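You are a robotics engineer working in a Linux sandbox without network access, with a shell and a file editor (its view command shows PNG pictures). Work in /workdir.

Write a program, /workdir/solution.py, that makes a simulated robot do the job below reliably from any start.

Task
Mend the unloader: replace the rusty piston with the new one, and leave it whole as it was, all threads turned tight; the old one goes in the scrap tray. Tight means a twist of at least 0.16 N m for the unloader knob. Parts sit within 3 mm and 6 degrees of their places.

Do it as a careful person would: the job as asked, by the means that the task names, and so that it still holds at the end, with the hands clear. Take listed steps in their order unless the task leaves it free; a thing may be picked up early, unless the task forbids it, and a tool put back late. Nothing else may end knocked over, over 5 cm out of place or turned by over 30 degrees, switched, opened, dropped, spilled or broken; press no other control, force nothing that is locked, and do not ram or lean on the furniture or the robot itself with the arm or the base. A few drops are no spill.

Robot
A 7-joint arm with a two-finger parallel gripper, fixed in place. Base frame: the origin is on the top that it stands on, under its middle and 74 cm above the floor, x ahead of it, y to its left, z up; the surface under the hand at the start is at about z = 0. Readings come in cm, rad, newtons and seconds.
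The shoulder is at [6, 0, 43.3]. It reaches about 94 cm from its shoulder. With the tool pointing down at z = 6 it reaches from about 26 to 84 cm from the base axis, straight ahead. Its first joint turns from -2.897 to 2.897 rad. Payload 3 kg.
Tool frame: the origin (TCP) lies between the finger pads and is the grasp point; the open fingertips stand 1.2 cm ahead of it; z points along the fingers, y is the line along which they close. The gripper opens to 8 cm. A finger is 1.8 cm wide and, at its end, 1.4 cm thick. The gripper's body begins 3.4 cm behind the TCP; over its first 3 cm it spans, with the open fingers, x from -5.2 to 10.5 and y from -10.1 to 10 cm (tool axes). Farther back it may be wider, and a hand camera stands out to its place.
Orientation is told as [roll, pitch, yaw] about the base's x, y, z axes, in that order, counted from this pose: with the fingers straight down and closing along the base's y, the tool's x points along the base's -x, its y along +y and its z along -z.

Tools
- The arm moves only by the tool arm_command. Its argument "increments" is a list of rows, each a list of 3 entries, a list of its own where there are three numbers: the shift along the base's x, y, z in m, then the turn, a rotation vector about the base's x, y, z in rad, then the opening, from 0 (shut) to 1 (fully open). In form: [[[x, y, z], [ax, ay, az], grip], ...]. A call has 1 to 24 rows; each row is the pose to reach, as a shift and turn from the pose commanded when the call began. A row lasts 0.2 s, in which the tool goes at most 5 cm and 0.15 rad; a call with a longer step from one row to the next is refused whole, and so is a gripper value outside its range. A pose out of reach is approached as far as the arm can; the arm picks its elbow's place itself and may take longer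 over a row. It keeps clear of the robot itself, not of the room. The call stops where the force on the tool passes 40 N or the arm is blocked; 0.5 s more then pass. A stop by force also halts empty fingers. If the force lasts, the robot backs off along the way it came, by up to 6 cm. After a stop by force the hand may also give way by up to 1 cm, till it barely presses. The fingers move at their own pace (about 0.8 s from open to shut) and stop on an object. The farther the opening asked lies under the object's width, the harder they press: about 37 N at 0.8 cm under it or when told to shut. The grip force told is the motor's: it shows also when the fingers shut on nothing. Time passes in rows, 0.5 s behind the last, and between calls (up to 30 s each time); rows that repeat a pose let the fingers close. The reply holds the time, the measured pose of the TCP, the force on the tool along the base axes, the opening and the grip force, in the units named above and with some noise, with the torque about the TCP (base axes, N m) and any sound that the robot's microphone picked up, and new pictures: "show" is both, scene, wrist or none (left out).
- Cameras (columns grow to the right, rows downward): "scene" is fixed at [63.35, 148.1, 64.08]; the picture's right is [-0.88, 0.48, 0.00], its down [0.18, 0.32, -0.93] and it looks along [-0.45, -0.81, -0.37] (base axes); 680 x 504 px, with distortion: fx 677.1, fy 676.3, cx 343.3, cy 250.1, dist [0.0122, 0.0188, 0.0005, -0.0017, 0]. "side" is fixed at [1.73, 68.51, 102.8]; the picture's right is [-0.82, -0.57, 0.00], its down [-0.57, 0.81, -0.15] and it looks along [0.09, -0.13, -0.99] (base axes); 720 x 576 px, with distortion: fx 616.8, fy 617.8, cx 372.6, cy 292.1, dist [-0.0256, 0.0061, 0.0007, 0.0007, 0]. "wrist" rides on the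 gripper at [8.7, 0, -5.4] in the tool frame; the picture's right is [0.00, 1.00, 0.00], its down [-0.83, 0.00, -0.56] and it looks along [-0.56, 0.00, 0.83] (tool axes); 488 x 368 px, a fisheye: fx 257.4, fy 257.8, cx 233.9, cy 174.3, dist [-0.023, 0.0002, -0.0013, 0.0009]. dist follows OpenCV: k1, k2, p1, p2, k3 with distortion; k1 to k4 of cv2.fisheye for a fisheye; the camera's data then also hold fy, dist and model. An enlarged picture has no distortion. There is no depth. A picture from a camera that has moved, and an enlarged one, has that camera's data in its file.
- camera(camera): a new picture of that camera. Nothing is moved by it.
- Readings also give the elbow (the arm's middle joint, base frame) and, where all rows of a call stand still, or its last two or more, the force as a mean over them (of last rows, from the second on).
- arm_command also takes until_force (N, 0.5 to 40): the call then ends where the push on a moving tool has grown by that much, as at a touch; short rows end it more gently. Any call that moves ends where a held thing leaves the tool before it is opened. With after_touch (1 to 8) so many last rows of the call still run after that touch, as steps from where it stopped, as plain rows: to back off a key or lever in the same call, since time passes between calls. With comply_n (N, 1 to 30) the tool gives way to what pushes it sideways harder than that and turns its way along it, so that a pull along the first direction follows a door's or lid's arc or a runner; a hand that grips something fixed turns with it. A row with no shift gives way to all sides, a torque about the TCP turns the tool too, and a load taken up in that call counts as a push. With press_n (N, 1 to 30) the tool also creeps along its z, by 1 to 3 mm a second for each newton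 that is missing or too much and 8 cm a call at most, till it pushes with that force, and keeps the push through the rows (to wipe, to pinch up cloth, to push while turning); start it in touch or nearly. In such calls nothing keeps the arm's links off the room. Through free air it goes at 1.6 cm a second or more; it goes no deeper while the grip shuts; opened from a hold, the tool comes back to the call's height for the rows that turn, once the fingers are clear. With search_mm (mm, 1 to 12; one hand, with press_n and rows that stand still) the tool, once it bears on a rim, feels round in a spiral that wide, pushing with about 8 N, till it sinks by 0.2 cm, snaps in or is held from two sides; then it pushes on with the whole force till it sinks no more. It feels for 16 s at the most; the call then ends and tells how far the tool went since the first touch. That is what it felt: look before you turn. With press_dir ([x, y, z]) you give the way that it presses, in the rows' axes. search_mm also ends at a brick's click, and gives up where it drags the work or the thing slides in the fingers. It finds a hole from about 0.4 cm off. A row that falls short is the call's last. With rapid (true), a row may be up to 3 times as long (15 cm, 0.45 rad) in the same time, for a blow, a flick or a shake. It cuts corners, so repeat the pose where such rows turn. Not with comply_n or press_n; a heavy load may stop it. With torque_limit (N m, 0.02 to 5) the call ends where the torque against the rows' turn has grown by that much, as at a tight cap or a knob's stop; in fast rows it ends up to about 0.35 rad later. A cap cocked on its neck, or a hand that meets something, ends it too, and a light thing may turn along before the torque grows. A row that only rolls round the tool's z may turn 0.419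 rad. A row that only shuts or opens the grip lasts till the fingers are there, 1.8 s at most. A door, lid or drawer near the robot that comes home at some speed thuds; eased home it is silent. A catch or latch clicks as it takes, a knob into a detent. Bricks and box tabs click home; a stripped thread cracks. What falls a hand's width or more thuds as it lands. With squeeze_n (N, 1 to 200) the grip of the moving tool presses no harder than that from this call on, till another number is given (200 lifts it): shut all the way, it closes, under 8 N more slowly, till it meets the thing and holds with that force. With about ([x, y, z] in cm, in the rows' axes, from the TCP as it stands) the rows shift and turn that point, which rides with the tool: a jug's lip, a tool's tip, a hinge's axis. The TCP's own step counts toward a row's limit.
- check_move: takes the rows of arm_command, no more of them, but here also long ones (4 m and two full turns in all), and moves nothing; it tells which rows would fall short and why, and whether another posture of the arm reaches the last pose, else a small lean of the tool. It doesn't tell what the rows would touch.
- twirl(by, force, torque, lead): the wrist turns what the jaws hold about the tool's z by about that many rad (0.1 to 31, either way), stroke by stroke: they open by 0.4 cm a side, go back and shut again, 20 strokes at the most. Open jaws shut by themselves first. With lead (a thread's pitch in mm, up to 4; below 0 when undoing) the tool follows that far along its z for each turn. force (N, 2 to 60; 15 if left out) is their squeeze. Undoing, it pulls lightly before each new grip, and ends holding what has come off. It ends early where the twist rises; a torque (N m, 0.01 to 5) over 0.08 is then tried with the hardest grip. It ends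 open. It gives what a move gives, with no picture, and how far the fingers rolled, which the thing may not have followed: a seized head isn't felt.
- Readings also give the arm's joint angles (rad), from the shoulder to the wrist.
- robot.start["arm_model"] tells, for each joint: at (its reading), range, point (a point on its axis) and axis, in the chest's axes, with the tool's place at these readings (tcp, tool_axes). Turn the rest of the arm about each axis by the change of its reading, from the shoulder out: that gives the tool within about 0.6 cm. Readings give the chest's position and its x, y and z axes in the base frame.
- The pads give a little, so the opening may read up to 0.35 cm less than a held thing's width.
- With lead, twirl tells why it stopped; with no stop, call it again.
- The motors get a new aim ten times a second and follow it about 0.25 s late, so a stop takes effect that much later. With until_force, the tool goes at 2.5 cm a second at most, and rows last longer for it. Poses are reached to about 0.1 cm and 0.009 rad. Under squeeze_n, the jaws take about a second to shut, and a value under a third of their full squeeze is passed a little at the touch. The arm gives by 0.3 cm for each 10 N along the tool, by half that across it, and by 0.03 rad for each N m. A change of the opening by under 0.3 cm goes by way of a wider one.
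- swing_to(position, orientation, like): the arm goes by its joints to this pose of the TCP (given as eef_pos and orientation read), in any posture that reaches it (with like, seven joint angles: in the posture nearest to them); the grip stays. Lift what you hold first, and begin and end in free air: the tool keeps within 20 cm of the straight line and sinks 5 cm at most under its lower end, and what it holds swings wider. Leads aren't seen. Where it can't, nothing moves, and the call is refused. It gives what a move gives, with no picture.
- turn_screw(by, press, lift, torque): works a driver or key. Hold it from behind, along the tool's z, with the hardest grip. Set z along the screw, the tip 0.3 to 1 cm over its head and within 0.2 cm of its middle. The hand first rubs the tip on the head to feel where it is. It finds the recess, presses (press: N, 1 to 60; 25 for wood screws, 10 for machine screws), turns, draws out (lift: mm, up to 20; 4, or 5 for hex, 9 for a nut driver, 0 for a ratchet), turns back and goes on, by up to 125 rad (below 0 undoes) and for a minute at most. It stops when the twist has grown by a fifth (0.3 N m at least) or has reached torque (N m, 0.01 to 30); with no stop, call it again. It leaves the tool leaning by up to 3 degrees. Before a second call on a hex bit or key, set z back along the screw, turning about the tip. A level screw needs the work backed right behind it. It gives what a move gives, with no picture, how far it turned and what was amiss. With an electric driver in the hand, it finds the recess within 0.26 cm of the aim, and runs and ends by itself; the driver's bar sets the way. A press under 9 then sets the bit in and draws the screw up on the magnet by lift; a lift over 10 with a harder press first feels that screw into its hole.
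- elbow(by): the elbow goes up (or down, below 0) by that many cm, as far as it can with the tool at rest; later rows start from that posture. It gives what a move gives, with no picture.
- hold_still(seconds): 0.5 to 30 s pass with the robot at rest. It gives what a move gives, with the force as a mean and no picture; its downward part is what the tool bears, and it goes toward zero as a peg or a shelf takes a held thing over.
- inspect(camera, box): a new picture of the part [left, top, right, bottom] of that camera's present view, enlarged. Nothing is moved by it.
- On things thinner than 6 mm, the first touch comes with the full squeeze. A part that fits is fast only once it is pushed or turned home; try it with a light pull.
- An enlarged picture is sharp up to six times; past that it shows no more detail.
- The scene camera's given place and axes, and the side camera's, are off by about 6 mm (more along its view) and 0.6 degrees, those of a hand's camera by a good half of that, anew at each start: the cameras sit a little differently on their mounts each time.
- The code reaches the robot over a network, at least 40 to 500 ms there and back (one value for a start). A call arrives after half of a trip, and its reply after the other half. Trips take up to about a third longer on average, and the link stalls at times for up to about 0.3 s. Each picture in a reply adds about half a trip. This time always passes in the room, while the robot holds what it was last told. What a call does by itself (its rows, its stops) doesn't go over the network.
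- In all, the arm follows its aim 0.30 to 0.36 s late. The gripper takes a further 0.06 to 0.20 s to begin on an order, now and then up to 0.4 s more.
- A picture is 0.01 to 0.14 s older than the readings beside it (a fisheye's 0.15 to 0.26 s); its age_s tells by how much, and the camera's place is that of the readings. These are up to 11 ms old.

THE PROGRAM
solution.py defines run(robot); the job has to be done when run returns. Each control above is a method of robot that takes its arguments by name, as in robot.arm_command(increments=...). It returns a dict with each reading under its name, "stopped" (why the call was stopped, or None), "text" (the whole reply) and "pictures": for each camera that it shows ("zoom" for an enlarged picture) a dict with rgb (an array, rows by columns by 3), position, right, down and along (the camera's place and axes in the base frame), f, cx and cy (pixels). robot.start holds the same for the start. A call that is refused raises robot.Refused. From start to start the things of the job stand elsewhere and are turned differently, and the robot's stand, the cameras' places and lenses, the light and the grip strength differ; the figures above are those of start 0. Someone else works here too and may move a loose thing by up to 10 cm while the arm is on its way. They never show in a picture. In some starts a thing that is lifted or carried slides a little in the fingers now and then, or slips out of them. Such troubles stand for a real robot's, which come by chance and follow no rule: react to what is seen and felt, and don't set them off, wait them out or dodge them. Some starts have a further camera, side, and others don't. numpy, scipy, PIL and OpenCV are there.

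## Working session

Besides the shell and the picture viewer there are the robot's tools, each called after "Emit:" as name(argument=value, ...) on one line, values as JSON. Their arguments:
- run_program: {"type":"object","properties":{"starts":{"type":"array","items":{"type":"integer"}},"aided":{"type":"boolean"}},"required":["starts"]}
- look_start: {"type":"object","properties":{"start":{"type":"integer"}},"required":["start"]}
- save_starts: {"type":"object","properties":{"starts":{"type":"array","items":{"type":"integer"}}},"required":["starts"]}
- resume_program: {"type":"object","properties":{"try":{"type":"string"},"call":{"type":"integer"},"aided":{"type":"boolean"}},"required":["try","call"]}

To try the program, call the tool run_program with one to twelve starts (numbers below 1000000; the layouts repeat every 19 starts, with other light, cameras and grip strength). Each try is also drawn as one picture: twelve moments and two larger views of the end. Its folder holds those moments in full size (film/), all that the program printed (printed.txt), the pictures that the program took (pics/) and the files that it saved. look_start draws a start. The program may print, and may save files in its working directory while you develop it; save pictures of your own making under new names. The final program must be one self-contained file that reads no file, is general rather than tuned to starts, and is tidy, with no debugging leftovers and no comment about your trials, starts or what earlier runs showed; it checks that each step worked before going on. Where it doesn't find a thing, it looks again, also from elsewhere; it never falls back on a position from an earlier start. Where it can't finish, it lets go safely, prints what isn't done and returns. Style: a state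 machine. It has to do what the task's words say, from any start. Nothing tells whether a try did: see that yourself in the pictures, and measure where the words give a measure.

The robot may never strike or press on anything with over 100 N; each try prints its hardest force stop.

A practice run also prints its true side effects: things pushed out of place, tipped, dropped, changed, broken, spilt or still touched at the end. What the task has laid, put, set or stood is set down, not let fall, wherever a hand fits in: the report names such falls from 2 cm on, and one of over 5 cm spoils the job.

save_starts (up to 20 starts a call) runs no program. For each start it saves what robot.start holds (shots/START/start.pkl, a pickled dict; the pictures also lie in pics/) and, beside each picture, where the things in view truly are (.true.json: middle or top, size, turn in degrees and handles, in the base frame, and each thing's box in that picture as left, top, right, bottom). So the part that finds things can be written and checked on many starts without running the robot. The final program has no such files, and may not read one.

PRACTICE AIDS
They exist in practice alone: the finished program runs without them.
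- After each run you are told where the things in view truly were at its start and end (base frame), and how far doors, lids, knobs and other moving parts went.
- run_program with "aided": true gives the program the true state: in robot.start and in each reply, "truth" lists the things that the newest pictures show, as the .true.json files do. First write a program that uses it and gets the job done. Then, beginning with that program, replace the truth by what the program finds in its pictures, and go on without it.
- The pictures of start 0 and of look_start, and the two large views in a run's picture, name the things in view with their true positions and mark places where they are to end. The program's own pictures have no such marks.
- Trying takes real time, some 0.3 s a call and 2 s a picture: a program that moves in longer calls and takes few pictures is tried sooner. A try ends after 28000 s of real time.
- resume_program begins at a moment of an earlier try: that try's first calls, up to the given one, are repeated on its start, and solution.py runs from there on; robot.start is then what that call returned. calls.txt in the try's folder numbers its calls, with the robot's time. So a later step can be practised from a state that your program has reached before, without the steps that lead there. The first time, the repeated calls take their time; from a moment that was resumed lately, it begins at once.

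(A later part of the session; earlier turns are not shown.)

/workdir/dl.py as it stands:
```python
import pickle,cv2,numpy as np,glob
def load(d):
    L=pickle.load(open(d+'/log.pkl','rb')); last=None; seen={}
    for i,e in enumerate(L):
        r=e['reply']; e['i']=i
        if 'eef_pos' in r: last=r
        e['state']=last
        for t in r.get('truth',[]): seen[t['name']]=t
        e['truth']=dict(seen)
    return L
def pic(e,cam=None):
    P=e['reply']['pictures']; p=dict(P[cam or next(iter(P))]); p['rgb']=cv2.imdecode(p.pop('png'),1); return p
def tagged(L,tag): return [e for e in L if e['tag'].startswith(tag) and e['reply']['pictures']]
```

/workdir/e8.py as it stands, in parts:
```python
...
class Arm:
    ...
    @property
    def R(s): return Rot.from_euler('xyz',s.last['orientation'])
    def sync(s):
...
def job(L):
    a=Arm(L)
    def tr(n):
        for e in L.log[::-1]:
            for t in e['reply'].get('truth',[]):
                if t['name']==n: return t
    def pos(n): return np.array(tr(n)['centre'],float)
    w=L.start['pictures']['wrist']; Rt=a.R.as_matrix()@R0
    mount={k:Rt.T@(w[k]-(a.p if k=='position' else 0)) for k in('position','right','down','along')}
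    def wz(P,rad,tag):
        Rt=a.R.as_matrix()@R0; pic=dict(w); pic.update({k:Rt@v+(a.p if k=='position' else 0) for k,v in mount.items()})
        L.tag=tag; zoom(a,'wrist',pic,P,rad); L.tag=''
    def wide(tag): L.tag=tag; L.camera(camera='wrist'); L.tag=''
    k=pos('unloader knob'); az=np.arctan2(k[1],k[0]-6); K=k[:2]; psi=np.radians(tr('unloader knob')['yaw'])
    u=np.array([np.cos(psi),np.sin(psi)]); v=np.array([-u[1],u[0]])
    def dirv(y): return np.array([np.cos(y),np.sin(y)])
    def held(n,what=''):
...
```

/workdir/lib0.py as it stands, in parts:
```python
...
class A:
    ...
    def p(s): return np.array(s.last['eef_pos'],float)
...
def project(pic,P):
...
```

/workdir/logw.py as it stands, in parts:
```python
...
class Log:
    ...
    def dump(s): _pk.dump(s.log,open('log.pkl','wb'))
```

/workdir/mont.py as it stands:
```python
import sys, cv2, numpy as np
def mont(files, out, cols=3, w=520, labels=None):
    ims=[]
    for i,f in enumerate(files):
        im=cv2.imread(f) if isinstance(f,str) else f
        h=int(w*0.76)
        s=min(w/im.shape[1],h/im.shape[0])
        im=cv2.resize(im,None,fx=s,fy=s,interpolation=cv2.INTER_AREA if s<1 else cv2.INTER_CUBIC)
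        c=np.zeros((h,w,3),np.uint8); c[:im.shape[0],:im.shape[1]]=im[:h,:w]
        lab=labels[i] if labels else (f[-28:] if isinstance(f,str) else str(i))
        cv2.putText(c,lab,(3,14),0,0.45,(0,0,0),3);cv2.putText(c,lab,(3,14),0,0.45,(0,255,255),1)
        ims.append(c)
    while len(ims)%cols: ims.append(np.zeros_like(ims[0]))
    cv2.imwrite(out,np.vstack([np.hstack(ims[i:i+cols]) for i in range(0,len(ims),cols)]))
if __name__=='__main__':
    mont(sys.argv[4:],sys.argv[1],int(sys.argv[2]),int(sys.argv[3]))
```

View /workdir/v/a.png

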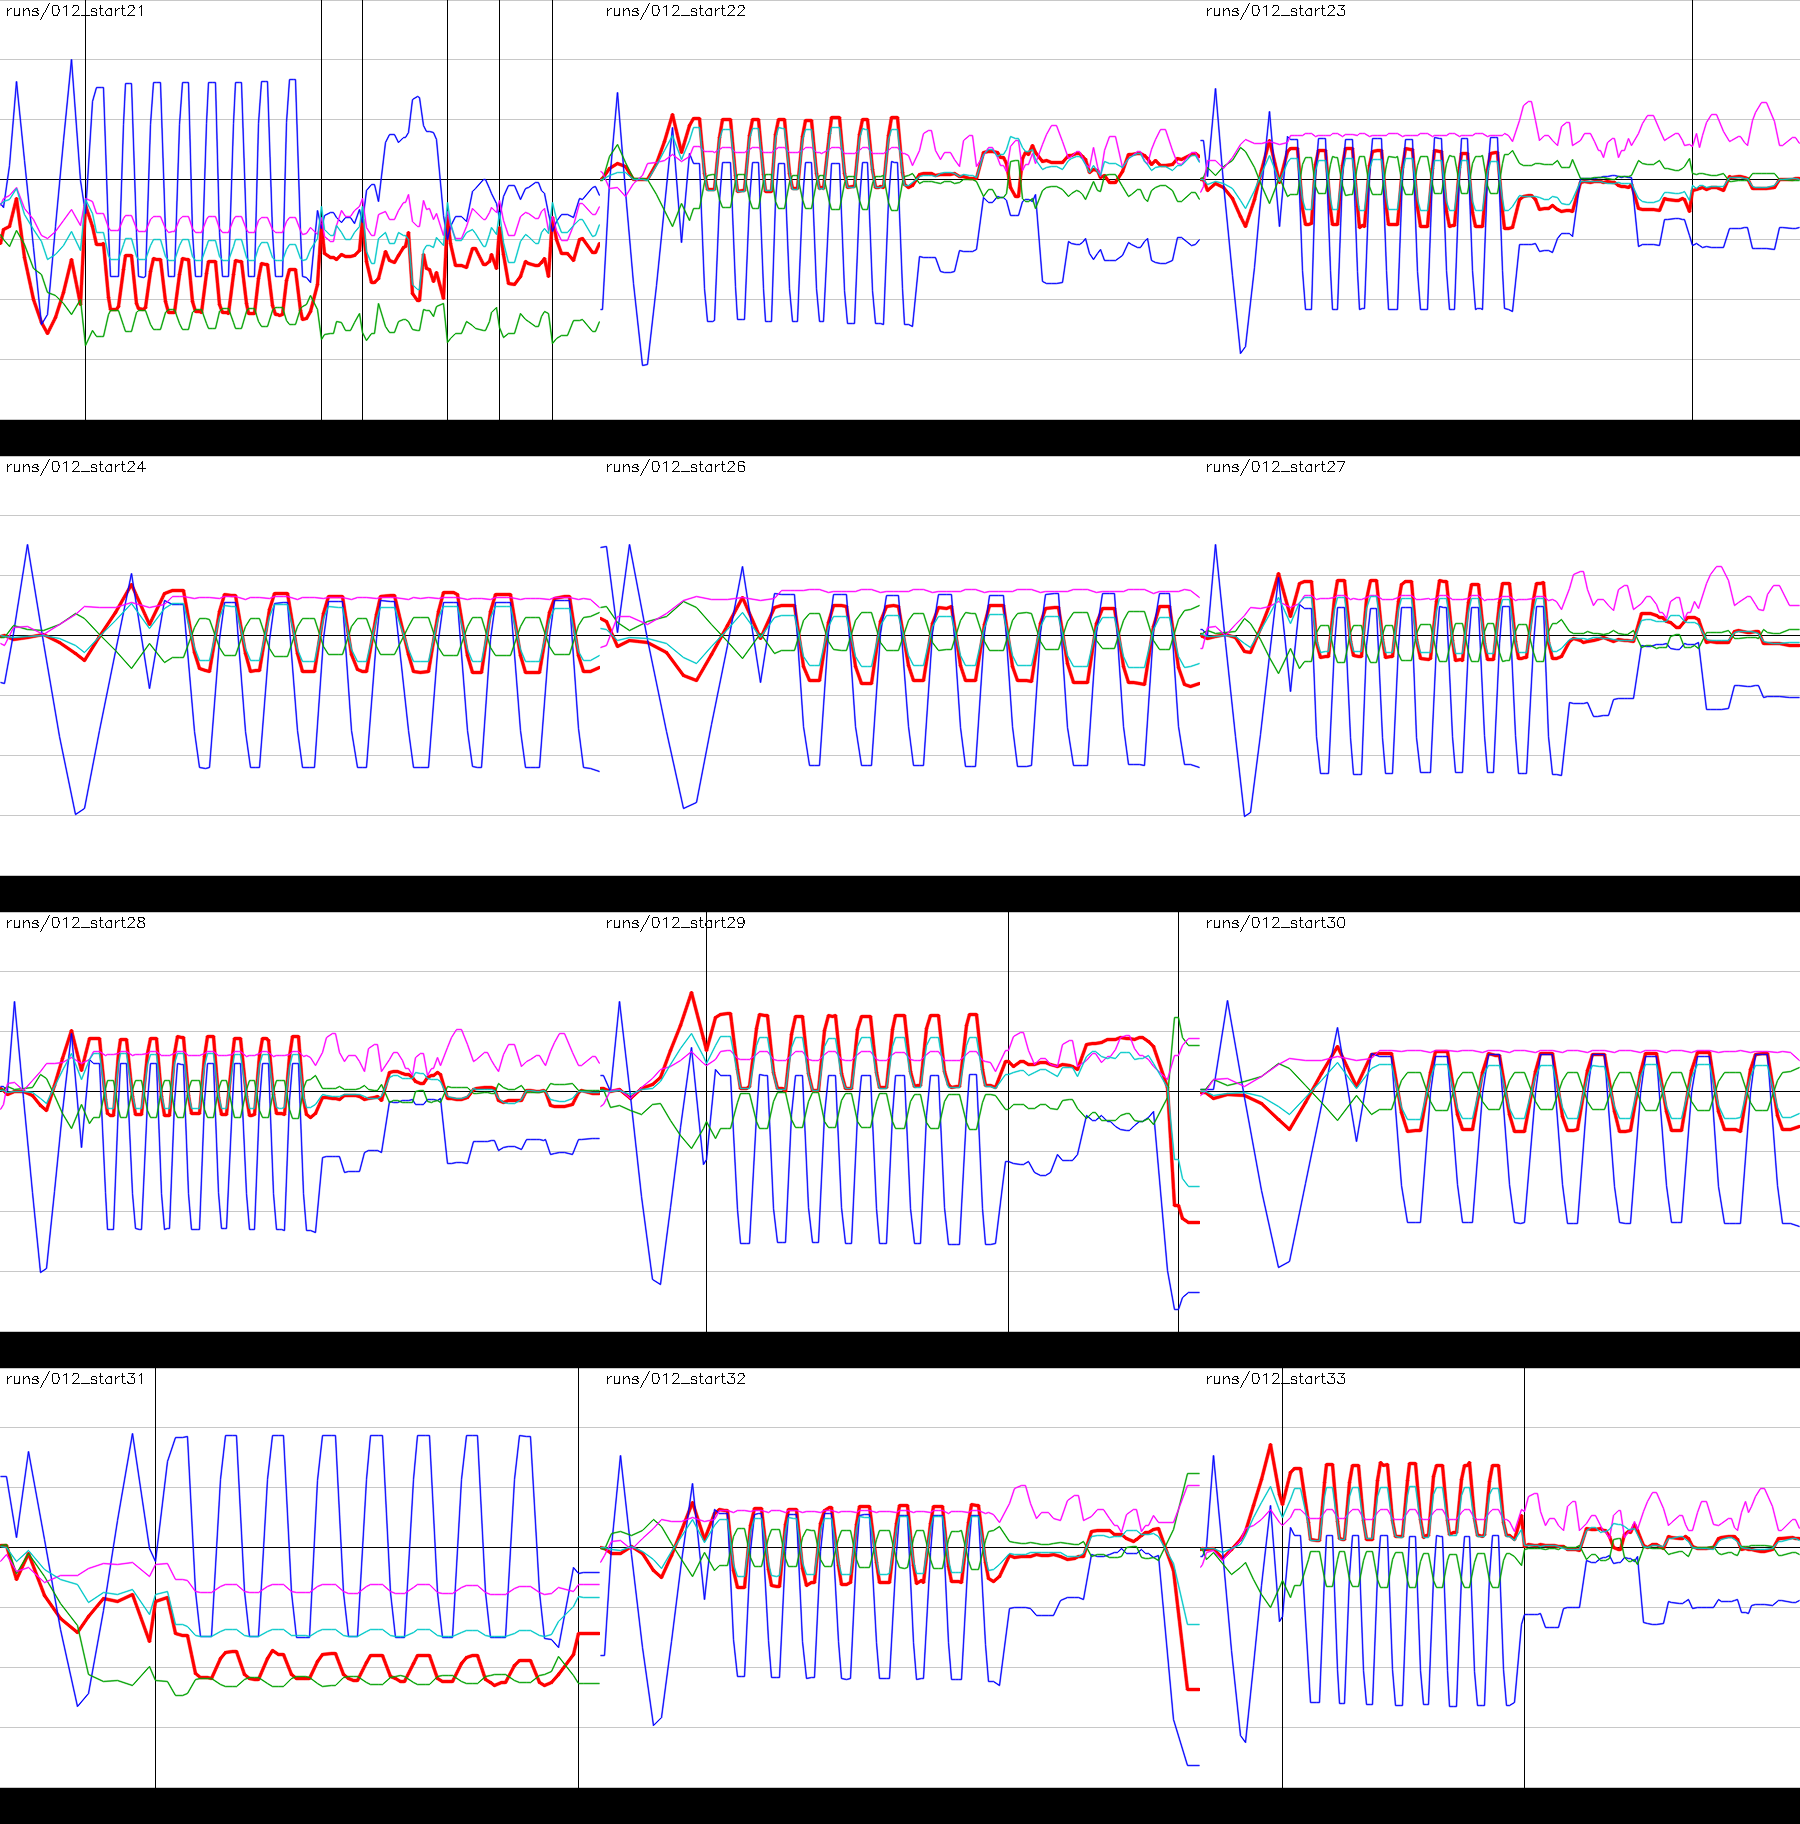

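```bash
cd /workdir; cat > v3.py <<'E'
from dl import *
from lib0 import project
from mont import mont
RUNS=sorted(glob.glob('runs/012*'))+sorted(glob.glob('runs/011*'))
ims=[];lab=[]
def chroma(rgb):
    x=np.log(cv2.GaussianBlur(rgb.astype(np.float32),(0,0),1.)+8); return np.dstack([x[...,0]-x[...,1],x[...,2]-x[...,1],x[...,1]])
for d in RUNS:
    L=load(d); out=d[5:]
    def stat(tag,name,off,rad):
        es=tagged(L,tag)
        if not es: return ' '*36
        e=es[0]; p=pic(e); c=chroma(p['rgb']); P=np.array(e['truth'][name]['centre'])+off+np.random.uniform(-1,1,(500,3))*rad
        u=project(p,P).round().astype(int); ok=(u>=0).all(1)&(u[:,0]<c.shape[1])&(u[:,1]<c.shape[0]); v=c[u[ok,1],u[ok,0]]
        if not len(v): return ' '*36
        q=np.percentile(v,[10,50,90],axis=0); return ' |%s a %.2f %.2f %.2f b %.2f %.2f %.2f L %.1f'%(name[-6:],*q[:,0],*q[:,1],q[1,2])
    print(out,stat('stand new','new piston',[0,0,-2.5],[5,5,0]),stat('knob_on','unloader knob',0,[1,1,2]),stat('stand unloader spring','unloader spring',0,[.5,.5,.8]))
    print('          ',stat('held rusty','rusty piston',0,[.3,.3,1.5]),stat('before put rusty','scrap tray',[0,0,-1],[4,4,0]))
    e=tagged(L,'survey')[1]; ims.append(pic(e)['rgb'][...,::-1].copy()); lab.append(d[5:])
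mont(ims,'v/a.png',4,488,lab)
E
python v3.py
```

```text
012_start21  |piston a 0.13 0.17 0.18 b -0.34 -0.32 -0.27 L 4.7  |r knob a 1.06 1.29 1.70 b -0.37 -0.31 -0.06 L 3.8  |spring a 0.17 0.27 0.32 b -1.83 -1.43 -0.91 L 4.5
            |piston a 0.29 0.53 0.59 b -0.69 -0.63 -0.22 L 3.3  |p tray a 0.50 0.56 0.64 b -0.33 -0.27 -0.20 L 4.5
012_start22  |piston a 0.15 0.17 0.19 b -0.35 -0.32 -0.29 L 4.5  |r knob a 1.24 1.60 1.72 b -0.35 -0.08 -0.06 L 3.4                                     
            |piston a 0.39 0.55 0.60 b -0.70 -0.62 -0.26 L 3.2  |p tray a 0.49 0.55 0.62 b -0.32 -0.26 -0.19 L 4.6
012_start23  |piston a 0.12 0.16 0.17 b -0.29 -0.27 -0.22 L 4.5  |r knob a 1.06 1.26 1.81 b -0.33 -0.27 -0.00 L 3.7                                     
            |piston a 0.20 0.53 0.60 b -0.65 -0.57 -0.14 L 3.2  |p tray a 0.52 0.59 0.67 b -0.31 -0.24 -0.17 L 4.4
012_start24                                       |r knob a 1.11 1.29 1.75 b -0.40 -0.34 -0.09 L 3.8                                     
                                                                                    
012_start26                                       |r knob a 1.19 1.35 1.75 b -0.41 -0.29 -0.09 L 3.7                                     
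                                                                                    
012_start27  |piston a 0.09 0.11 0.14 b -0.34 -0.29 -0.27 L 4.7  |r knob a 1.05 1.27 1.83 b -0.34 -0.25 -0.01 L 3.7  |spring a 0.10 0.18 0.26 b -1.84 -1.33 -0.83 L 4.7
            |piston a 0.33 0.49 0.55 b -0.70 -0.64 -0.23 L 3.3  |p tray a 0.44 0.49 0.57 b -0.29 -0.23 -0.17 L 4.5
012_start28  |piston a 0.12 0.15 0.18 b -0.34 -0.31 -0.27 L 4.5  |r knob a 1.12 1.33 1.81 b -0.36 -0.25 -0.04 L 3.7  |spring a 0.13 0.21 0.31 b -1.91 -1.25 -0.76 L 4.8
            |piston a 0.37 0.53 0.58 b -0.69 -0.63 -0.25 L 3.3  |p tray a 0.49 0.54 0.62 b -0.32 -0.25 -0.19 L 4.5
012_start29  |piston a 0.13 0.16 0.18 b -0.36 -0.29 -0.25 L 4.5  |r knob a 1.16 1.34 1.76 b -0.32 -0.23 -0.01 L 3.5                                     
            |piston a 0.22 0.49 0.54 b -0.63 -0.58 -0.18 L 3.2  |p tray a 0.50 0.55 0.64 b -0.27 -0.19 -0.15 L 4.4
012_start30                                       |r knob a 1.11 1.29 1.73 b -0.32 -0.25 -0.01 L 3.8                                     
                                                                                    
012_start31                                       |r knob a 1.14 1.39 1.84 b -0.35 -0.19 -0.02 L 3.6                                     
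                                                                                    
012_start32                                       |r knob a 1.22 1.64 1.83 b -0.40 -0.12 -0.08 L 3.4                                     
            |piston a 0.38 0.60 0.67 b -0.67 -0.60 -0.17 L 3.1  |p tray a 0.55 0.60 0.68 b -0.37 -0.30 -0.24 L 4.4
012_start33  |piston a 0.18 0.21 0.23 b -0.35 -0.32 -0.28 L 4.4  |r knob a 1.10 1.35 1.84 b -0.39 -0.27 -0.08 L 3.6  |spring a 0.20 0.29 0.35 b -1.92 -1.39 -0.89 L 4.5
            |piston a 0.37 0.59 0.66 b -0.67 -0.62 -0.22 L 3.2  |p tray a 0.57 0.62 0.70 b -0.37 -0.29 -0.23 L 4.4
011_start0  |piston a 0.02 0.12 0.14 b -0.29 -0.27 -0.18 L 5.0  |r knob a 1.11 1.29 1.74 b -0.35 -0.26 -0.03 L 3.8  |spring a 0.10 0.22 0.31 b -1.70 -1.17 -0.72 L 4.8
            |piston a 0.47 0.51 0.61 b -0.67 -0.61 -0.34 L 3.8  |p tray a 0.59 0.63 0.68 b -0.46 -0.36 -0.31 L 4.4
011_start1  |piston a 0.11 0.15 0.17 b -0.31 -0.27 -0.19 L 4.7  |r knob a 1.14 1.36 1.80 b -0.33 -0.21 -0.01 L 3.7  |spring a 0.13 0.24 0.32 b -1.73 -1.15 -0.73 L 4.5
            |piston a 0.46 0.54 0.58 b -0.66 -0.61 -0.38 L 3.5  |p tray a 0.61 0.65 0.70 b -0.42 -0.34 -0.28 L 4.3
011_start12                                       |r knob a 1.16 1.53 1.68 b -0.31 -0.03 0.01 L 3.6                                     
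            |piston a 0.44 0.50 0.61 b -0.63 -0.56 -0.23 L 3.5                                     
011_start6  |piston a 0.13 0.20 0.23 b -0.39 -0.35 -0.26 L 4.8  |r knob a 1.21 1.36 1.74 b -0.39 -0.29 -0.09 L 3.9  |spring a 0.14 0.28 0.36 b -1.85 -1.32 -0.82 L 4.8
            |piston a 0.51 0.56 0.60 b -0.73 -0.67 -0.47 L 3.7  |p tray a 0.66 0.71 0.75 b -0.50 -0.43 -0.37 L 4.4
```

View /workdir/v/a.png

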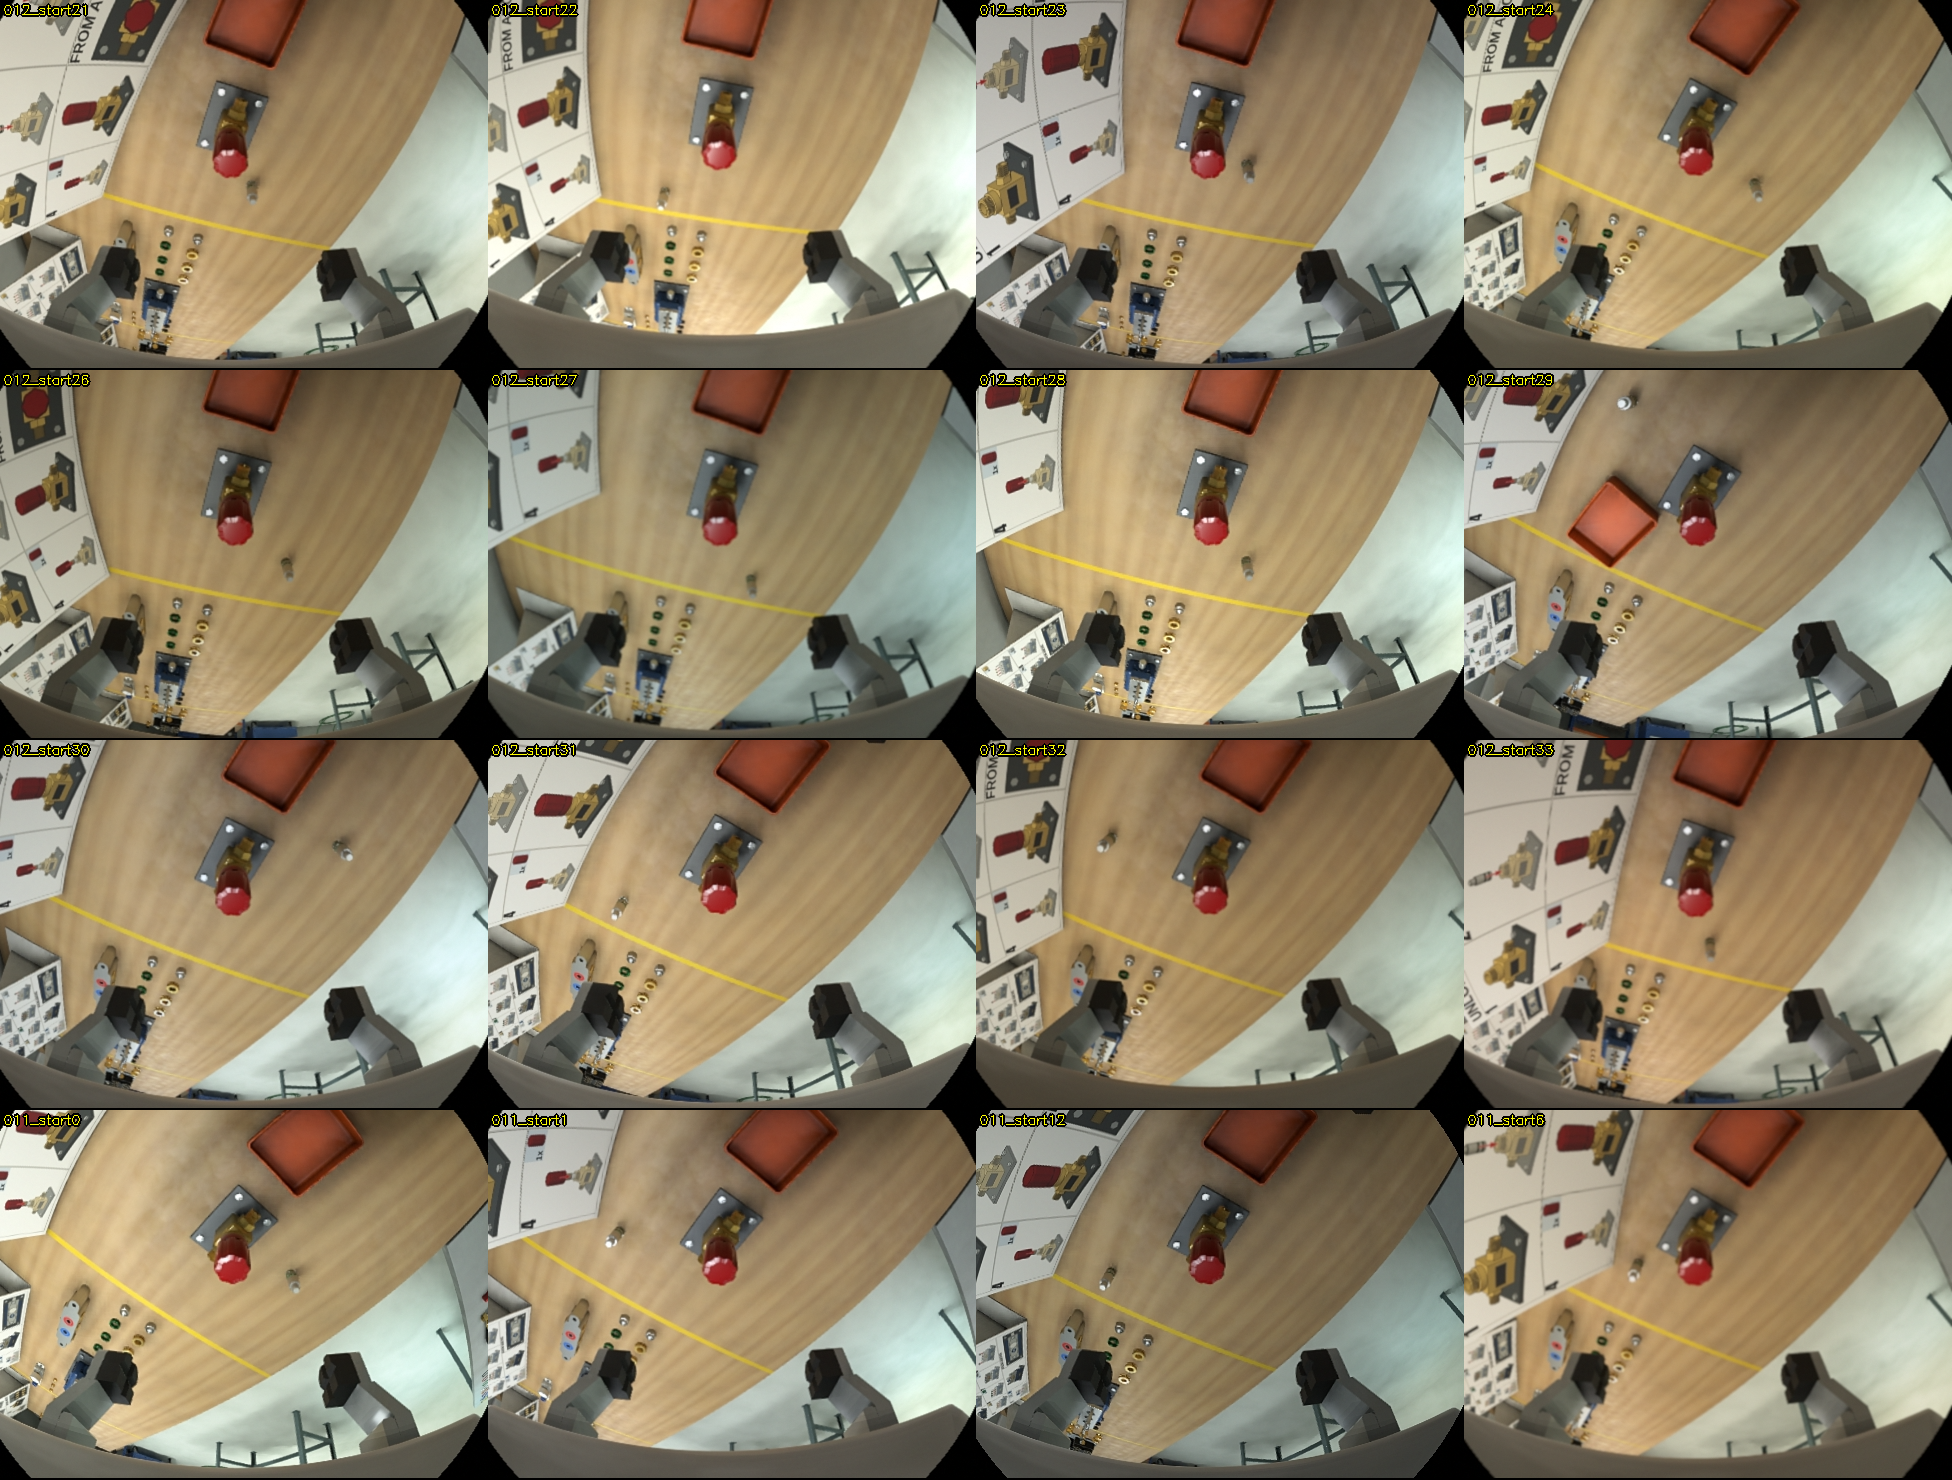

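```bash
mkdir -p /workdir/src; cd /workdir; cat > src/a_head.py <<'E'
"""Mends the unloader: knob and spring off, rusty piston to the scrap tray, new piston in,
spring and knob back on, knob turned tight.  Lengths are in cm, angles in rad."""
from dataclasses import dataclass, field

import cv2
import numpy as np
from scipy import ndimage
from scipy.optimize import least_squares
from scipy.spatial.transform import Rotation

EAST, NORTH, UP = np.eye(3)
TOOL_DOWN = np.diag([-1.0, 1.0, -1.0])      # the tool's axes at orientation [0, 0, 0]
RANDOM = np.random.default_rng(0)


def unit(v):
    return v / np.maximum(np.linalg.norm(v, axis=-1, keepdims=True), 1e-9)


def dot(a, b):
    return np.sum(a * b, axis=-1, keepdims=True)


def wrap(angle):
    return (angle + np.pi) % (2 * np.pi) - np.pi


def ramp(x, low, high):
    return np.clip((x - low) / (high - low), 0, 1)


def heading(angle):
    return np.stack([np.cos(angle), np.sin(angle), np.zeros_like(angle)], axis=-1)


def bearing(v):
    return np.arctan2(v[1], v[0])


def at_height(point, z):
    return np.array([point[0], point[1], z], float)


def apart(a, b):
    """Distance as seen from above."""
    return np.linalg.norm((np.asarray(a) - b)[..., :2], axis=-1)


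def lattice(*ranges):
    return np.stack(np.meshgrid(*ranges, indexing="ij"), axis=-1).reshape(-1, len(ranges))


E
cat > src/b_vision.py <<'E'
# ---------------------------------------------------------------- pictures

# How well a pixel fits a colour, from r = log(R/G), b = log(B/G) and light = log(G).
COLOURS = {
    "red": lambda r, b, light: ramp(r, 0.3, 0.7) * ramp(r + 2 * b, 0.05, 0.4),
    "yellow": lambda r, b, light: ramp(-b, 0.45, 0.85) * ramp(-r, -0.7, -0.45),
    "green": lambda r, b, light: ramp(-r, 0.0, 0.4) * ramp(-r - b, 0.15, 0.45),
    "brown": lambda r, b, light: (ramp(r, 0.22, 0.42) * ramp(-light, -4.5, -3.9)
                                  * ramp(-r - 2 * b, -0.1, 0.2) * ramp(b, -1.1, -0.85)),
    "orange": lambda r, b, light: (ramp(r, 0.3, 0.45) * ramp(-r - 2 * b, -0.5, -0.25)
                                   * ramp(r + b, -0.05, 0.1)),
    "wood": lambda r, b, light: (ramp(-abs(r - 0.16), -0.17, -0.12) * ramp(r - b, 0.17, 0.25)
                                 * ramp(b, -0.62, -0.52) * ramp(light, 3.5, 3.9)),
    "white": lambda r, b, light: ramp(-np.hypot(r, b), -0.2, -0.12) * ramp(light, 4.4, 4.7),
    "grey": lambda r, b, light: ramp(b - r, -0.15, -0.03) * ramp(-light, -5.0, -4.7),
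}
WOOD_TINT = np.array([0.16, 0.0, -0.32])


class Picture:
    """A camera's picture, with the camera's model and its colour layers."""

    def __init__(self, data, tool=np.eye(3), shift=np.zeros(3), cast=np.zeros(3)):
        self.tool = tool
        self.eye = data["position"] + tool @ shift
        self.axes = np.array([data["right"], data["down"], data["along"]])
        self.focal = np.array([data["f"], data.get("fy", data["f"])])
        self.middle = np.array([data["cx"], data["cy"]])
        self.fisheye = data.get("model") == "fisheye"
        self.dist = np.array(data.get("dist", np.zeros(5)), float)
        rgb = cv2.GaussianBlur(data["rgb"].astype(np.float32), (0, 0), 0.7)
        self.log = np.log(rgb + 8) - cast.astype(np.float32)
        self.size = np.array(rgb.shape[1::-1])
        self.layers = {}

    def project(self, points):
        local = (points - self.eye) @ self.axes.T
        k = self.dist
        if self.fisheye:
            aside = np.maximum(np.linalg.norm(local[..., :2], axis=-1, keepdims=True), 1e-9)
            angle = np.arctan2(aside, local[..., 2:])
            flat = local[..., :2] / aside * angle * np.polyval([*k[::-1], 1], angle ** 2)
        else:
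            flat = local[..., :2] / np.maximum(local[..., 2:], 1e-3)
            if k.any():
                flat = flat * np.polyval([k[4], k[1], k[0], 1], np.minimum(dot(flat, flat), 1))
        return flat * self.focal + self.middle

    def on_level(self, pixels, z):
        """Where the rays through these pixels meet the height z."""
        pixels = np.array(pixels, float).reshape(-1, 1, 2)
        matrix = np.array([[self.focal[0], 0, self.middle[0]],
                           [0, self.focal[1], self.middle[1]], [0, 0, 1]])
        model = cv2.fisheye if self.fisheye else cv2
        flat = model.undistortPoints(pixels, matrix, self.dist)[:, 0]
        rays = np.c_[flat, np.ones(len(flat))] @ self.axes
        return self.eye + rays * (z - self.eye[2]) / np.minimum(rays[:, 2:], -1e-3)

    def shows(self, points, border=0):
        pixels = self.project(points)
        return np.all((pixels >= border) & (pixels <= self.size - 1 - border), axis=-1)

    def scale(self, point):
        """Pixels for each cm at that point."""
        return self.focal[0] / np.linalg.norm(point - self.eye)

    def colour(self, name):
        if name not in self.layers:
            red, green, blue = cv2.split(self.log)
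            self.layers[name] = COLOURS[name](red - green, blue - green, green)
        return self.layers[name]

    def sample(self, layer, points):
        pixels = self.project(points).astype(np.float32)
        grid = pixels.reshape(-1, pixels.shape[-2], 2)
        values = cv2.remap(layer, grid, None, cv2.INTER_LINEAR, borderMode=cv2.BORDER_REPLICATE)
        return values.reshape(pixels.shape[:-1] + layer.shape[2:])

    def blobs(self, name, z, smallest, largest):
        """Patches of a colour, as points at the height z; their areas are bounded in cm^2."""
        mask = (self.colour(name) > 0.4).astype(np.uint8)
        mask = cv2.morphologyEx(mask, cv2.MORPH_CLOSE, np.ones((3, 3), np.uint8))
        count, _, stats, middles = cv2.connectedComponentsWithStats(mask)
        if count < 2:
            return []
        found = zip(self.on_level(middles[1:], z), stats[1:, cv2.CC_STAT_AREA])
        return [point for point, area in found if smallest < area / self.scale(point) ** 2 < largest]

    def wood_cast(self):
        """The camera's colour cast, judged by the bench's wood."""
        wood = self.log[self.colour("wood") > 0.5]
        if len(wood) < 2000:
            return np.zeros(3)
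        return np.clip(np.median(wood - wood[:, 1:2], axis=0) - WOOD_TINT, -0.1, 0.1)


# ---------------------------------------------------------------- fitting round parts

@dataclass
class Pose:
    """A round part's middle and its axis, from foot to top."""
    centre: np.ndarray
    axis: np.ndarray = field(default_factory=UP.copy)
    score: float = 0.0

    @property
    def tilt(self):
        return np.arccos(np.clip(self.axis[2], -1, 1))


@dataclass
class Shape:
    """A round part: its profile as (radius, height) corners, and its coloured rings if the
    colour does not cover it all."""
    colour: str
    profile: tuple
    rings: tuple = ()

    def __post_init__(self):
        self.radius = max(r for r, _ in self.profile)
        self.length = self.profile[-1][1]

    def edges(self, centre, axis, eye):
        """The edges seen from eye, for many poses at once: their points, outward directions,
        weights as a step in the part's colour and weights as any step."""
        centre, axis = centre[:, None], axis[:, None]
        sight = eye - centre
        front = unit(sight - dot(sight, axis) * axis)
        side = np.cross(axis, front)
        distance = dot(sight, front)
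        above = dot(sight, axis) + self.length / 2
        angles = (np.arange(20)[:, None] + 0.5) * np.pi / 10
        pieces = []

        def add(radial, r, z, tangent, outward, coloured, plain):
            points = centre + r * radial + (z - self.length / 2) * axis
            across = unit(np.cross(tangent, points - eye))
            across = across * np.sign(dot(across, outward))
            ones = np.ones(points.shape[:2] + (1,))
            pieces.append((points, across, coloured * ones, plain * ones))

        def facing(normal, r, z):
            return normal[0] * (distance * np.cos(angles) - r) + normal[1] * (above - z)

        corners = np.array([(0, 0), *self.profile, (0, self.length)], float)
        steps = np.diff(corners, axis=0)
        normals = unit(steps[:, ::-1] * [1, -1])
        radial = np.cos(angles) * front + np.sin(angles) * side
        around = np.cos(angles) * side - np.sin(angles) * front
        painted = float(not self.rings)
        for (r, z), lower, upper in zip(self.profile, normals, normals[1:]):
            if lower[0] * upper[1] - lower[1] * upper[0] > 0.3:
                first, second = (ramp(facing(n, r, z), -0.5, 0.5) for n in (lower, upper))
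                rim, crease = abs(first - second), first * second
                outward = (lower + upper)[0] * radial + (lower + upper)[1] * axis
                arc = r * np.pi / 10
                add(radial, r, z, around, outward, painted * rim * arc, (rim + 0.3 * crease) * arc)
        for (r, z), (widening, rise) in zip(corners, steps):
            if rise > 0.5 and abs(widening) < 0.2:
                heights = z + rise * (np.arange(8)[:, None] + 0.5) / 8
                cosine = np.minimum(r / distance, 1)
                for sign in (-1, 1):
                    limb = cosine * front + sign * np.sqrt(1 - cosine ** 2) * side
                    add(limb, r, heights, axis, limb, painted * rise / 8, rise / 8)
        for low, high in self.rings:
            for z, sign in ((low, -1), (high, 1)):
                seen = ramp(facing((1, 0), self.radius, z), 0, 0.3 * distance)
                add(radial, self.radius, z, around, sign * axis, seen * self.radius * np.pi / 10, 0)
        return [np.concatenate(column, axis=1) for column in zip(*pieces)]

    def match(self, picture, centre, axis, reach):
        """How well the picture's edges, felt reach cm to either side, fit each pose (up to 1)."""
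        blur = round(max(0.5, 0.5 * reach * picture.scale(centre[0])) * 2) / 2
        key = (self.colour, blur)
        if key not in picture.layers:
            stack = np.dstack([picture.colour(self.colour), picture.log])
            picture.layers[key] = cv2.GaussianBlur(stack, (0, 0), blur)
        points, across, coloured, plain = self.edges(centre, axis, picture.eye)
        reach = max(reach, 1 / picture.scale(centre[0]))
        step = (picture.sample(picture.layers[key], points - reach * across)
                - picture.sample(picture.layers[key], points + reach * across))
        contrast = np.linalg.norm(step[..., 1:], axis=-1)
        by_colour = np.sum(coloured[..., 0] * step[..., 0], axis=1) / (coloured.sum((1, 2)) + 0.5)
        by_edge = np.sum(plain[..., 0] * contrast / (contrast + 0.25), axis=1) / plain.sum((1, 2))
        return 0.6 * by_colour + 0.4 * by_edge


def climb(score, count, stages, crowd=120):
    """Maximises score(trials, stage) over count numbers of about unit size, by keeping the
    best of random trials again and again."""
    mean, spread = np.zeros(count), np.eye(count)
    for stage in stages:
        for _ in range(4):
            trials = RANDOM.multivariate_normal(mean, spread, crowd, check_valid="ignore")
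            trials[0] = mean
            best = trials[np.argsort(-score(trials, stage))[:crowd // 8]]
            spread = 0.2 * spread + 0.8 * (best - mean).T @ (best - mean) / len(best)
            mean = best.mean(axis=0)
    return mean, float(score(mean[None], stages[-1])[0])


def fit(shape, pictures, pose, slides, leans=(), stages=(0.3, 0.15, 0.08, 0.05)):
    """The best pose near pose; its centre may go along slides and its axis along leans."""
    ways = np.array([[*s, 0, 0, 0] for s in slides] + [[0, 0, 0, *s] for s in leans], float)

    def poses(trials):
        change = trials @ ways
        return pose.centre + change[:, :3], unit(pose.axis + change[:, 3:])

    def score(trials, reach):
        return np.mean([shape.match(p, *poses(trials), reach) for p in pictures], axis=0)

    best, value = climb(score, len(ways), stages)
    centre, axis = poses(best[None])
    return Pose(centre[0], axis[0], value)


def fit_mount(shape, pictures, pose):
    """From views all round an upright part: its place and the hand camera's shift (tool axes)."""
    def score(trials, reach):
        centres = pose.centre + 0.4 * trials[:, :2] @ [EAST, NORTH]
        axes = np.tile(UP, (len(trials), 1))
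        return np.mean([shape.match(p, centres - 0.4 * trials[:, 2:] @ p.tool.T, axes, reach)
                        for p in pictures], axis=0)

    best, value = climb(score, 5, (0.4, 0.2, 0.1, 0.05, 0.05))
    return Pose(pose.centre + 0.4 * best[:2] @ [EAST, NORTH], score=value), 0.4 * best[2:]


PISTON_PROFILE = ((0.8, 0), (0.9, 0.12), (0.9, 3.75), (0.6, 3.8), (0.6, 4.9), (0.5, 5.0))
KNOB = Shape("red", ((1.85, 0), (1.85, 1.0), (2.02, 1.2), (2.02, 5.55), (1.75, 5.8)))
SPRING = Shape("yellow", ((0.9, 0), (1.05, 0.12), (1.05, 2.68), (0.9, 2.8)))
OLD_PISTON = Shape("brown", PISTON_PROFILE)
NEW_PISTON = Shape("green", PISTON_PROFILE, ((0.5, 0.75), (1.5, 1.75)))


E
cat > dv.py <<'E'
import sys,time
from dl import *
from mont import mont
import os
SRC=[f for f in sorted(glob.glob('/workdir/src/*.py'))]
for f in SRC: exec(compile(open(f).read(),f,'exec'))
RUNS=sorted(glob.glob('runs/012*'))+sorted(glob.glob('runs/011*'))
def toolR(e): return Rotation.from_euler('xyz',e['state']['orientation']).as_matrix()@TOOL_DOWN
def P(e,shift=np.zeros(3),cast=np.zeros(3),cam=None):
    d=pic(e,cam); p=Picture(d,toolR(e),shift,cast); p.rgb=d['rgb']; return p
def tr(e,n): return np.array(e['truth'][n]['centre'],float)
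def draw(p,shape,pose,up=1,im=None):
    if im is None: im=cv2.resize(p.rgb[...,::-1].copy(),None,fx=up,fy=up,interpolation=cv2.INTER_CUBIC)
    pts,ac,c,pl=shape.edges(pose.centre[None],pose.axis[None],p.eye)
    for u,a,b in zip(p.project(pts[0]),c[0,:,0],pl[0,:,0]):
        if a>0.05 or b>0.04: cv2.circle(im,tuple((((u+.5)*up-.5)*16).astype(int)),20,(255,255,0) if a>0.05 else (255,0,255),-1,16,4)
    return im
E
cat > t1.py <<'E'
from dv import *
import pickle
cal={}
ims=[]
for d in RUNS:
    L=load(d); cast=P(tagged(L,'survey')[1]).wood_cast()
    es=tagged(L,'knob_on')+tagged(L,'knob_pre'); ps=[P(e,cast=cast) for e in es]; k=tr(es[0],'unloader knob')
    t=time.time(); pose,sh=fit_mount(KNOB,ps,Pose(k+[.3,-.3,0])); pose4,sh4=fit_mount(KNOB,ps[:4],Pose(k+[.3,-.3,0]))
    print(d,np.round(cast,2),k,np.round(pose.centre-k,2)[:2],np.round(sh,2),round(pose.score,2),'|',np.round(pose4.centre-k,2)[:2],np.round(sh4-sh,2),round(time.time()-t,1))
    cal[d]=(cast,sh,pose.centre)
    if len(ims)<10: ims+=[draw(P(e,sh),KNOB,pose) for e in es]
pickle.dump(cal,open('cal.pkl','wb'))
mont(ims,'v/a.png',5,400)
E
python t1.py
```

```text
runs/012_start21 [ 0.01  0.   -0.01] [ 16.  -45.    9.7] [-0.01 -0.07] [ 0.34  0.28 -0.26] 0.36 | [-0.03 -0.11] [ 0.2   0.01 -0.2 ] 1.0
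runs/012_start22 [-0.    0.    0.01] [ 11.  -45.    9.7] [-0.04  0.01] [-0.01  0.29 -1.09] 0.32 | [-0.03  0.04] [ 0.09  0.08 -0.14] 0.9
runs/012_start23 [0.   0.   0.04] [41.7 50.2  9.7] [ 0.09 -0.06] [ 0.43  0.14 -0.13] 0.34 | [ 0.12 -0.08] [ 0.13  0.   -0.18] 0.8
runs/012_start24 [-0.01  0.   -0.01] [ 57.3 -20.5   9.7] [-0.08  0.01] [ 0.82  0.18 -0.84] 0.35 | [-0.08  0.01] [ 0.02 -0.   -0.02] 0.9
runs/012_start26 [-0.01  0.   -0.01] [41.7 50.2  9.7] [0.02 0.06] [-0.09 -0.11  0.17] 0.35 | [0.01 0.04] [ 0.03  0.01 -0.07] 0.8
runs/012_start27 [-0.05  0.    0.03] [60.  11.   9.7] [0.03 0.04] [ 0.11  0.27 -0.28] 0.33 | [0.07 0.01] [ 0.14 -0.01 -0.2 ] 0.7
runs/012_start28 [-0.02  0.    0.01] [60.  11.   9.7] [ 0.03 -0.  ] [ 0.36 -0.14 -0.5 ] 0.34 | [ 0.05 -0.  ] [ 0.07 -0.01 -0.1 ] 0.8
runs/012_start29 [-0.01  0.    0.04] [ 53.7 -16.9   9.7] [ 0.   -0.11] [-0.04  0.01  0.25] 0.35 | [ 0.01 -0.11] [ 0.   -0.01  0.  ] 0.8
runs/012_start30 [-0.02  0.    0.05] [60.  21.   9.7] [-0.02  0.05] [ 0.36 -0.06 -0.33] 0.36 | [-0.01  0.07] [ 0.06 -0.01 -0.08] 0.8
runs/012_start31 [-0.01  0.    0.02] [40.  16.   9.7] [-0.03 -0.03] [-0.09  0.28 -0.12] 0.36 | [-0.02 -0.02] [ 0.07 -0.   -0.1 ] 0.8
runs/012_start32 [ 0.01  0.   -0.01] [ 26.  -50.    9.7] [-0.04 -0.05] [ 0.32 -0.24 -0.75] 0.35 | [-0.02 -0.05] [ 0.09 -0.03 -0.13] 1.0
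runs/012_start33 [ 0.04  0.   -0.01] [ 46.7 -24.    9.7] [-0.02 -0.07] [ 0.36  0.27 -0.25] 0.38 | [-0.01 -0.07] [ 0.02 -0.   -0.03] 0.9
runs/011_start0 [-0.03  0.    0.02] [13.5 50.2  9.7] [ 0.04 -0.09] [-0.08  0.24 -0.22] 0.34 | [ 0.03 -0.06] [ 0.11 -0.01 -0.1 ] 0.9
runs/011_start1 [-0.01  0.    0.04] [50.  26.   9.7] [ 0.07 -0.02] [ 0.58  0.07 -1.  ] 0.35 | [ 0.08 -0.05] [ 0.17 -0.01 -0.2 ] 0.9
runs/011_start12 [-0.03  0.    0.04] [40.  16.   9.7] [-0.01 -0.05] [-0.08  0.33 -0.31] 0.36 | [-0.02 -0.05] [ 0.06  0.   -0.1 ] 0.7
runs/011_start6 [ 0.03  0.   -0.02] [ 53.7 -16.9   9.7] [ 0.04 -0.09] [ 0.65  0.14 -0.82] 0.36 | [ 0.03 -0.09] [ 0.05 -0.   -0.1 ] 0.8
```

View /workdir/v/a.png

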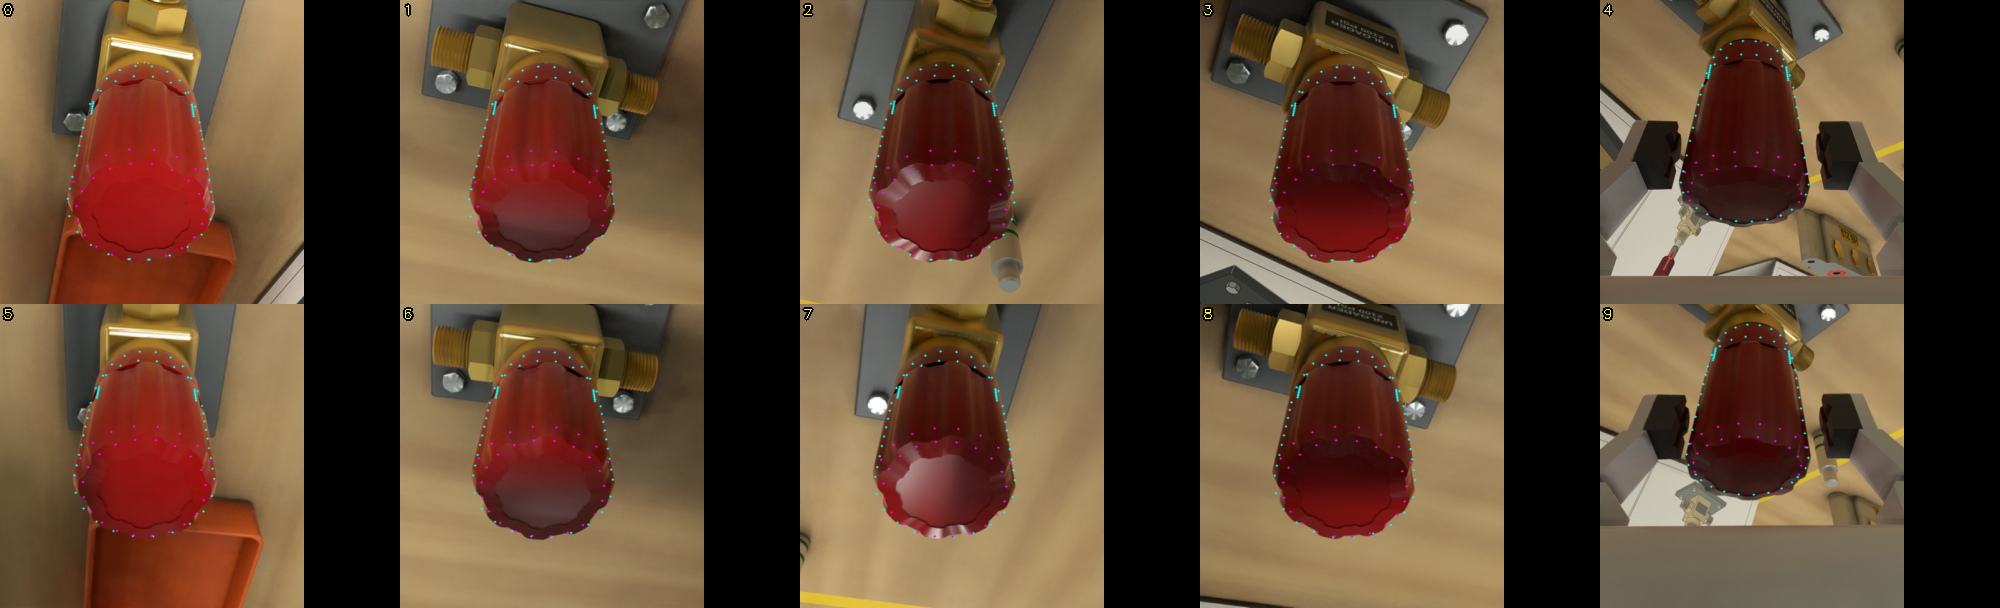

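```bash
cd /workdir; cat > t2.py <<'E'
from dv import *
L=load('runs/011_start0')
ims=[P(tagged(L,t)[0]).rgb[...,::-1].copy() for t in ['pre new','held new','held rusty','pre unloader spring','pre unloader knob','neck']]
ims=[np.clip((i/255.)**0.7*255,0,255).astype(np.uint8) for i in ims]
cv2.imwrite('v/a.png',cv2.resize(np.vstack([np.hstack(ims[:3]),np.hstack(ims[3:])]),None,fx=1.3,fy=1.3,interpolation=cv2.INTER_CUBIC))
print(tagged(L,'neck')[0]['truth'])
E
python t2.py
```

```text
{'new piston': {'name': 'new piston', 'centre': [4.2, 58.8, 2.5], 'size': [1.8, 1.8, 5.0], 'yaw': -85.0, 'tilt': 0, 'foot_top_z': [0.0, 5.0]}, 'unloader knob': {'name': 'unloader knob', 'centre': [11.4, 66.5, 2.9], 'size': [4.1, 4.1, 5.8], 'yaw': -102.0, 'tilt': 0, 'foot_top_z': [0.0, 5.8]}, 'scrap': {'name': 'scrap', 'top': [3.2, 37.1, 0.4], 'size': [12.4, 9.4], 'yaw': -138.0}, 'unloader leaflet': {'name': 'unloader leaflet', 'centre': [40.2, 25.8, 13.3], 'size': [42.0, 19.3, 26.5], 'yaw': -135.0, 'tilt': 0, 'foot_top_z': [0.0, 26.5]}, 'scrap tray': {'name': 'scrap tray', 'centre': [3.2, 37.1, 1.6], 'size': [13.0, 10.0, 3.2], 'yaw': -138.0, 'tilt': 0, 'foot_top_z': [0.0, 3.2]}, 'manifold nut': {'name': 'manifold nut', 'centre': [35.4, 65.3, 1.0], 'size': [1.9, 2.2, 2.0], 'yaw': 90.0, 'tilt': 0, 'foot_top_z': [0.0, 2.0]}, 'water seal': {'name': 'water seal', 'centre': [43.4, 73.3, 0.5], 'size': [2.4, 2.4, 0.9], 'yaw': 93.0, 'tilt': 0, 'foot_top_z': [0.0, 0.9]}, 'seal housing': {'name': 'seal housing', 'centre': [39.2, 78.0, 0.6], 'size': [2.8, 2.8, 1.2], 'yaw': 93.0, 'tilt': 0, 'foot_top_z': [0.0, 1.2]}, 'pump manifold': {'name': 'pump manifold', 'centre': [48.5, 66.1, 2.6], 'size': [17.5, 3.8, 5.2], 'yaw': -132.0, 'tilt': 0, 'foot_top_z': [0.0, 5.2]}, 'unloader spring': {'name': 'unloader spring',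 'centre': [-2.7, 52.1, 1.4], 'size': [2.1, 2.1, 2.8], 'yaw': -135.0, 'tilt': 0, 'foot_top_z': [0.0, 2.8]}, 'rusty piston': {'name': 'rusty piston', 'centre': [3.5, 39.6, 2.9], 'size': [1.8, 1.8, 5.0], 'yaw': -81.0, 'tilt': 0, 'foot_top_z': [0.4, 5.4]}}
```

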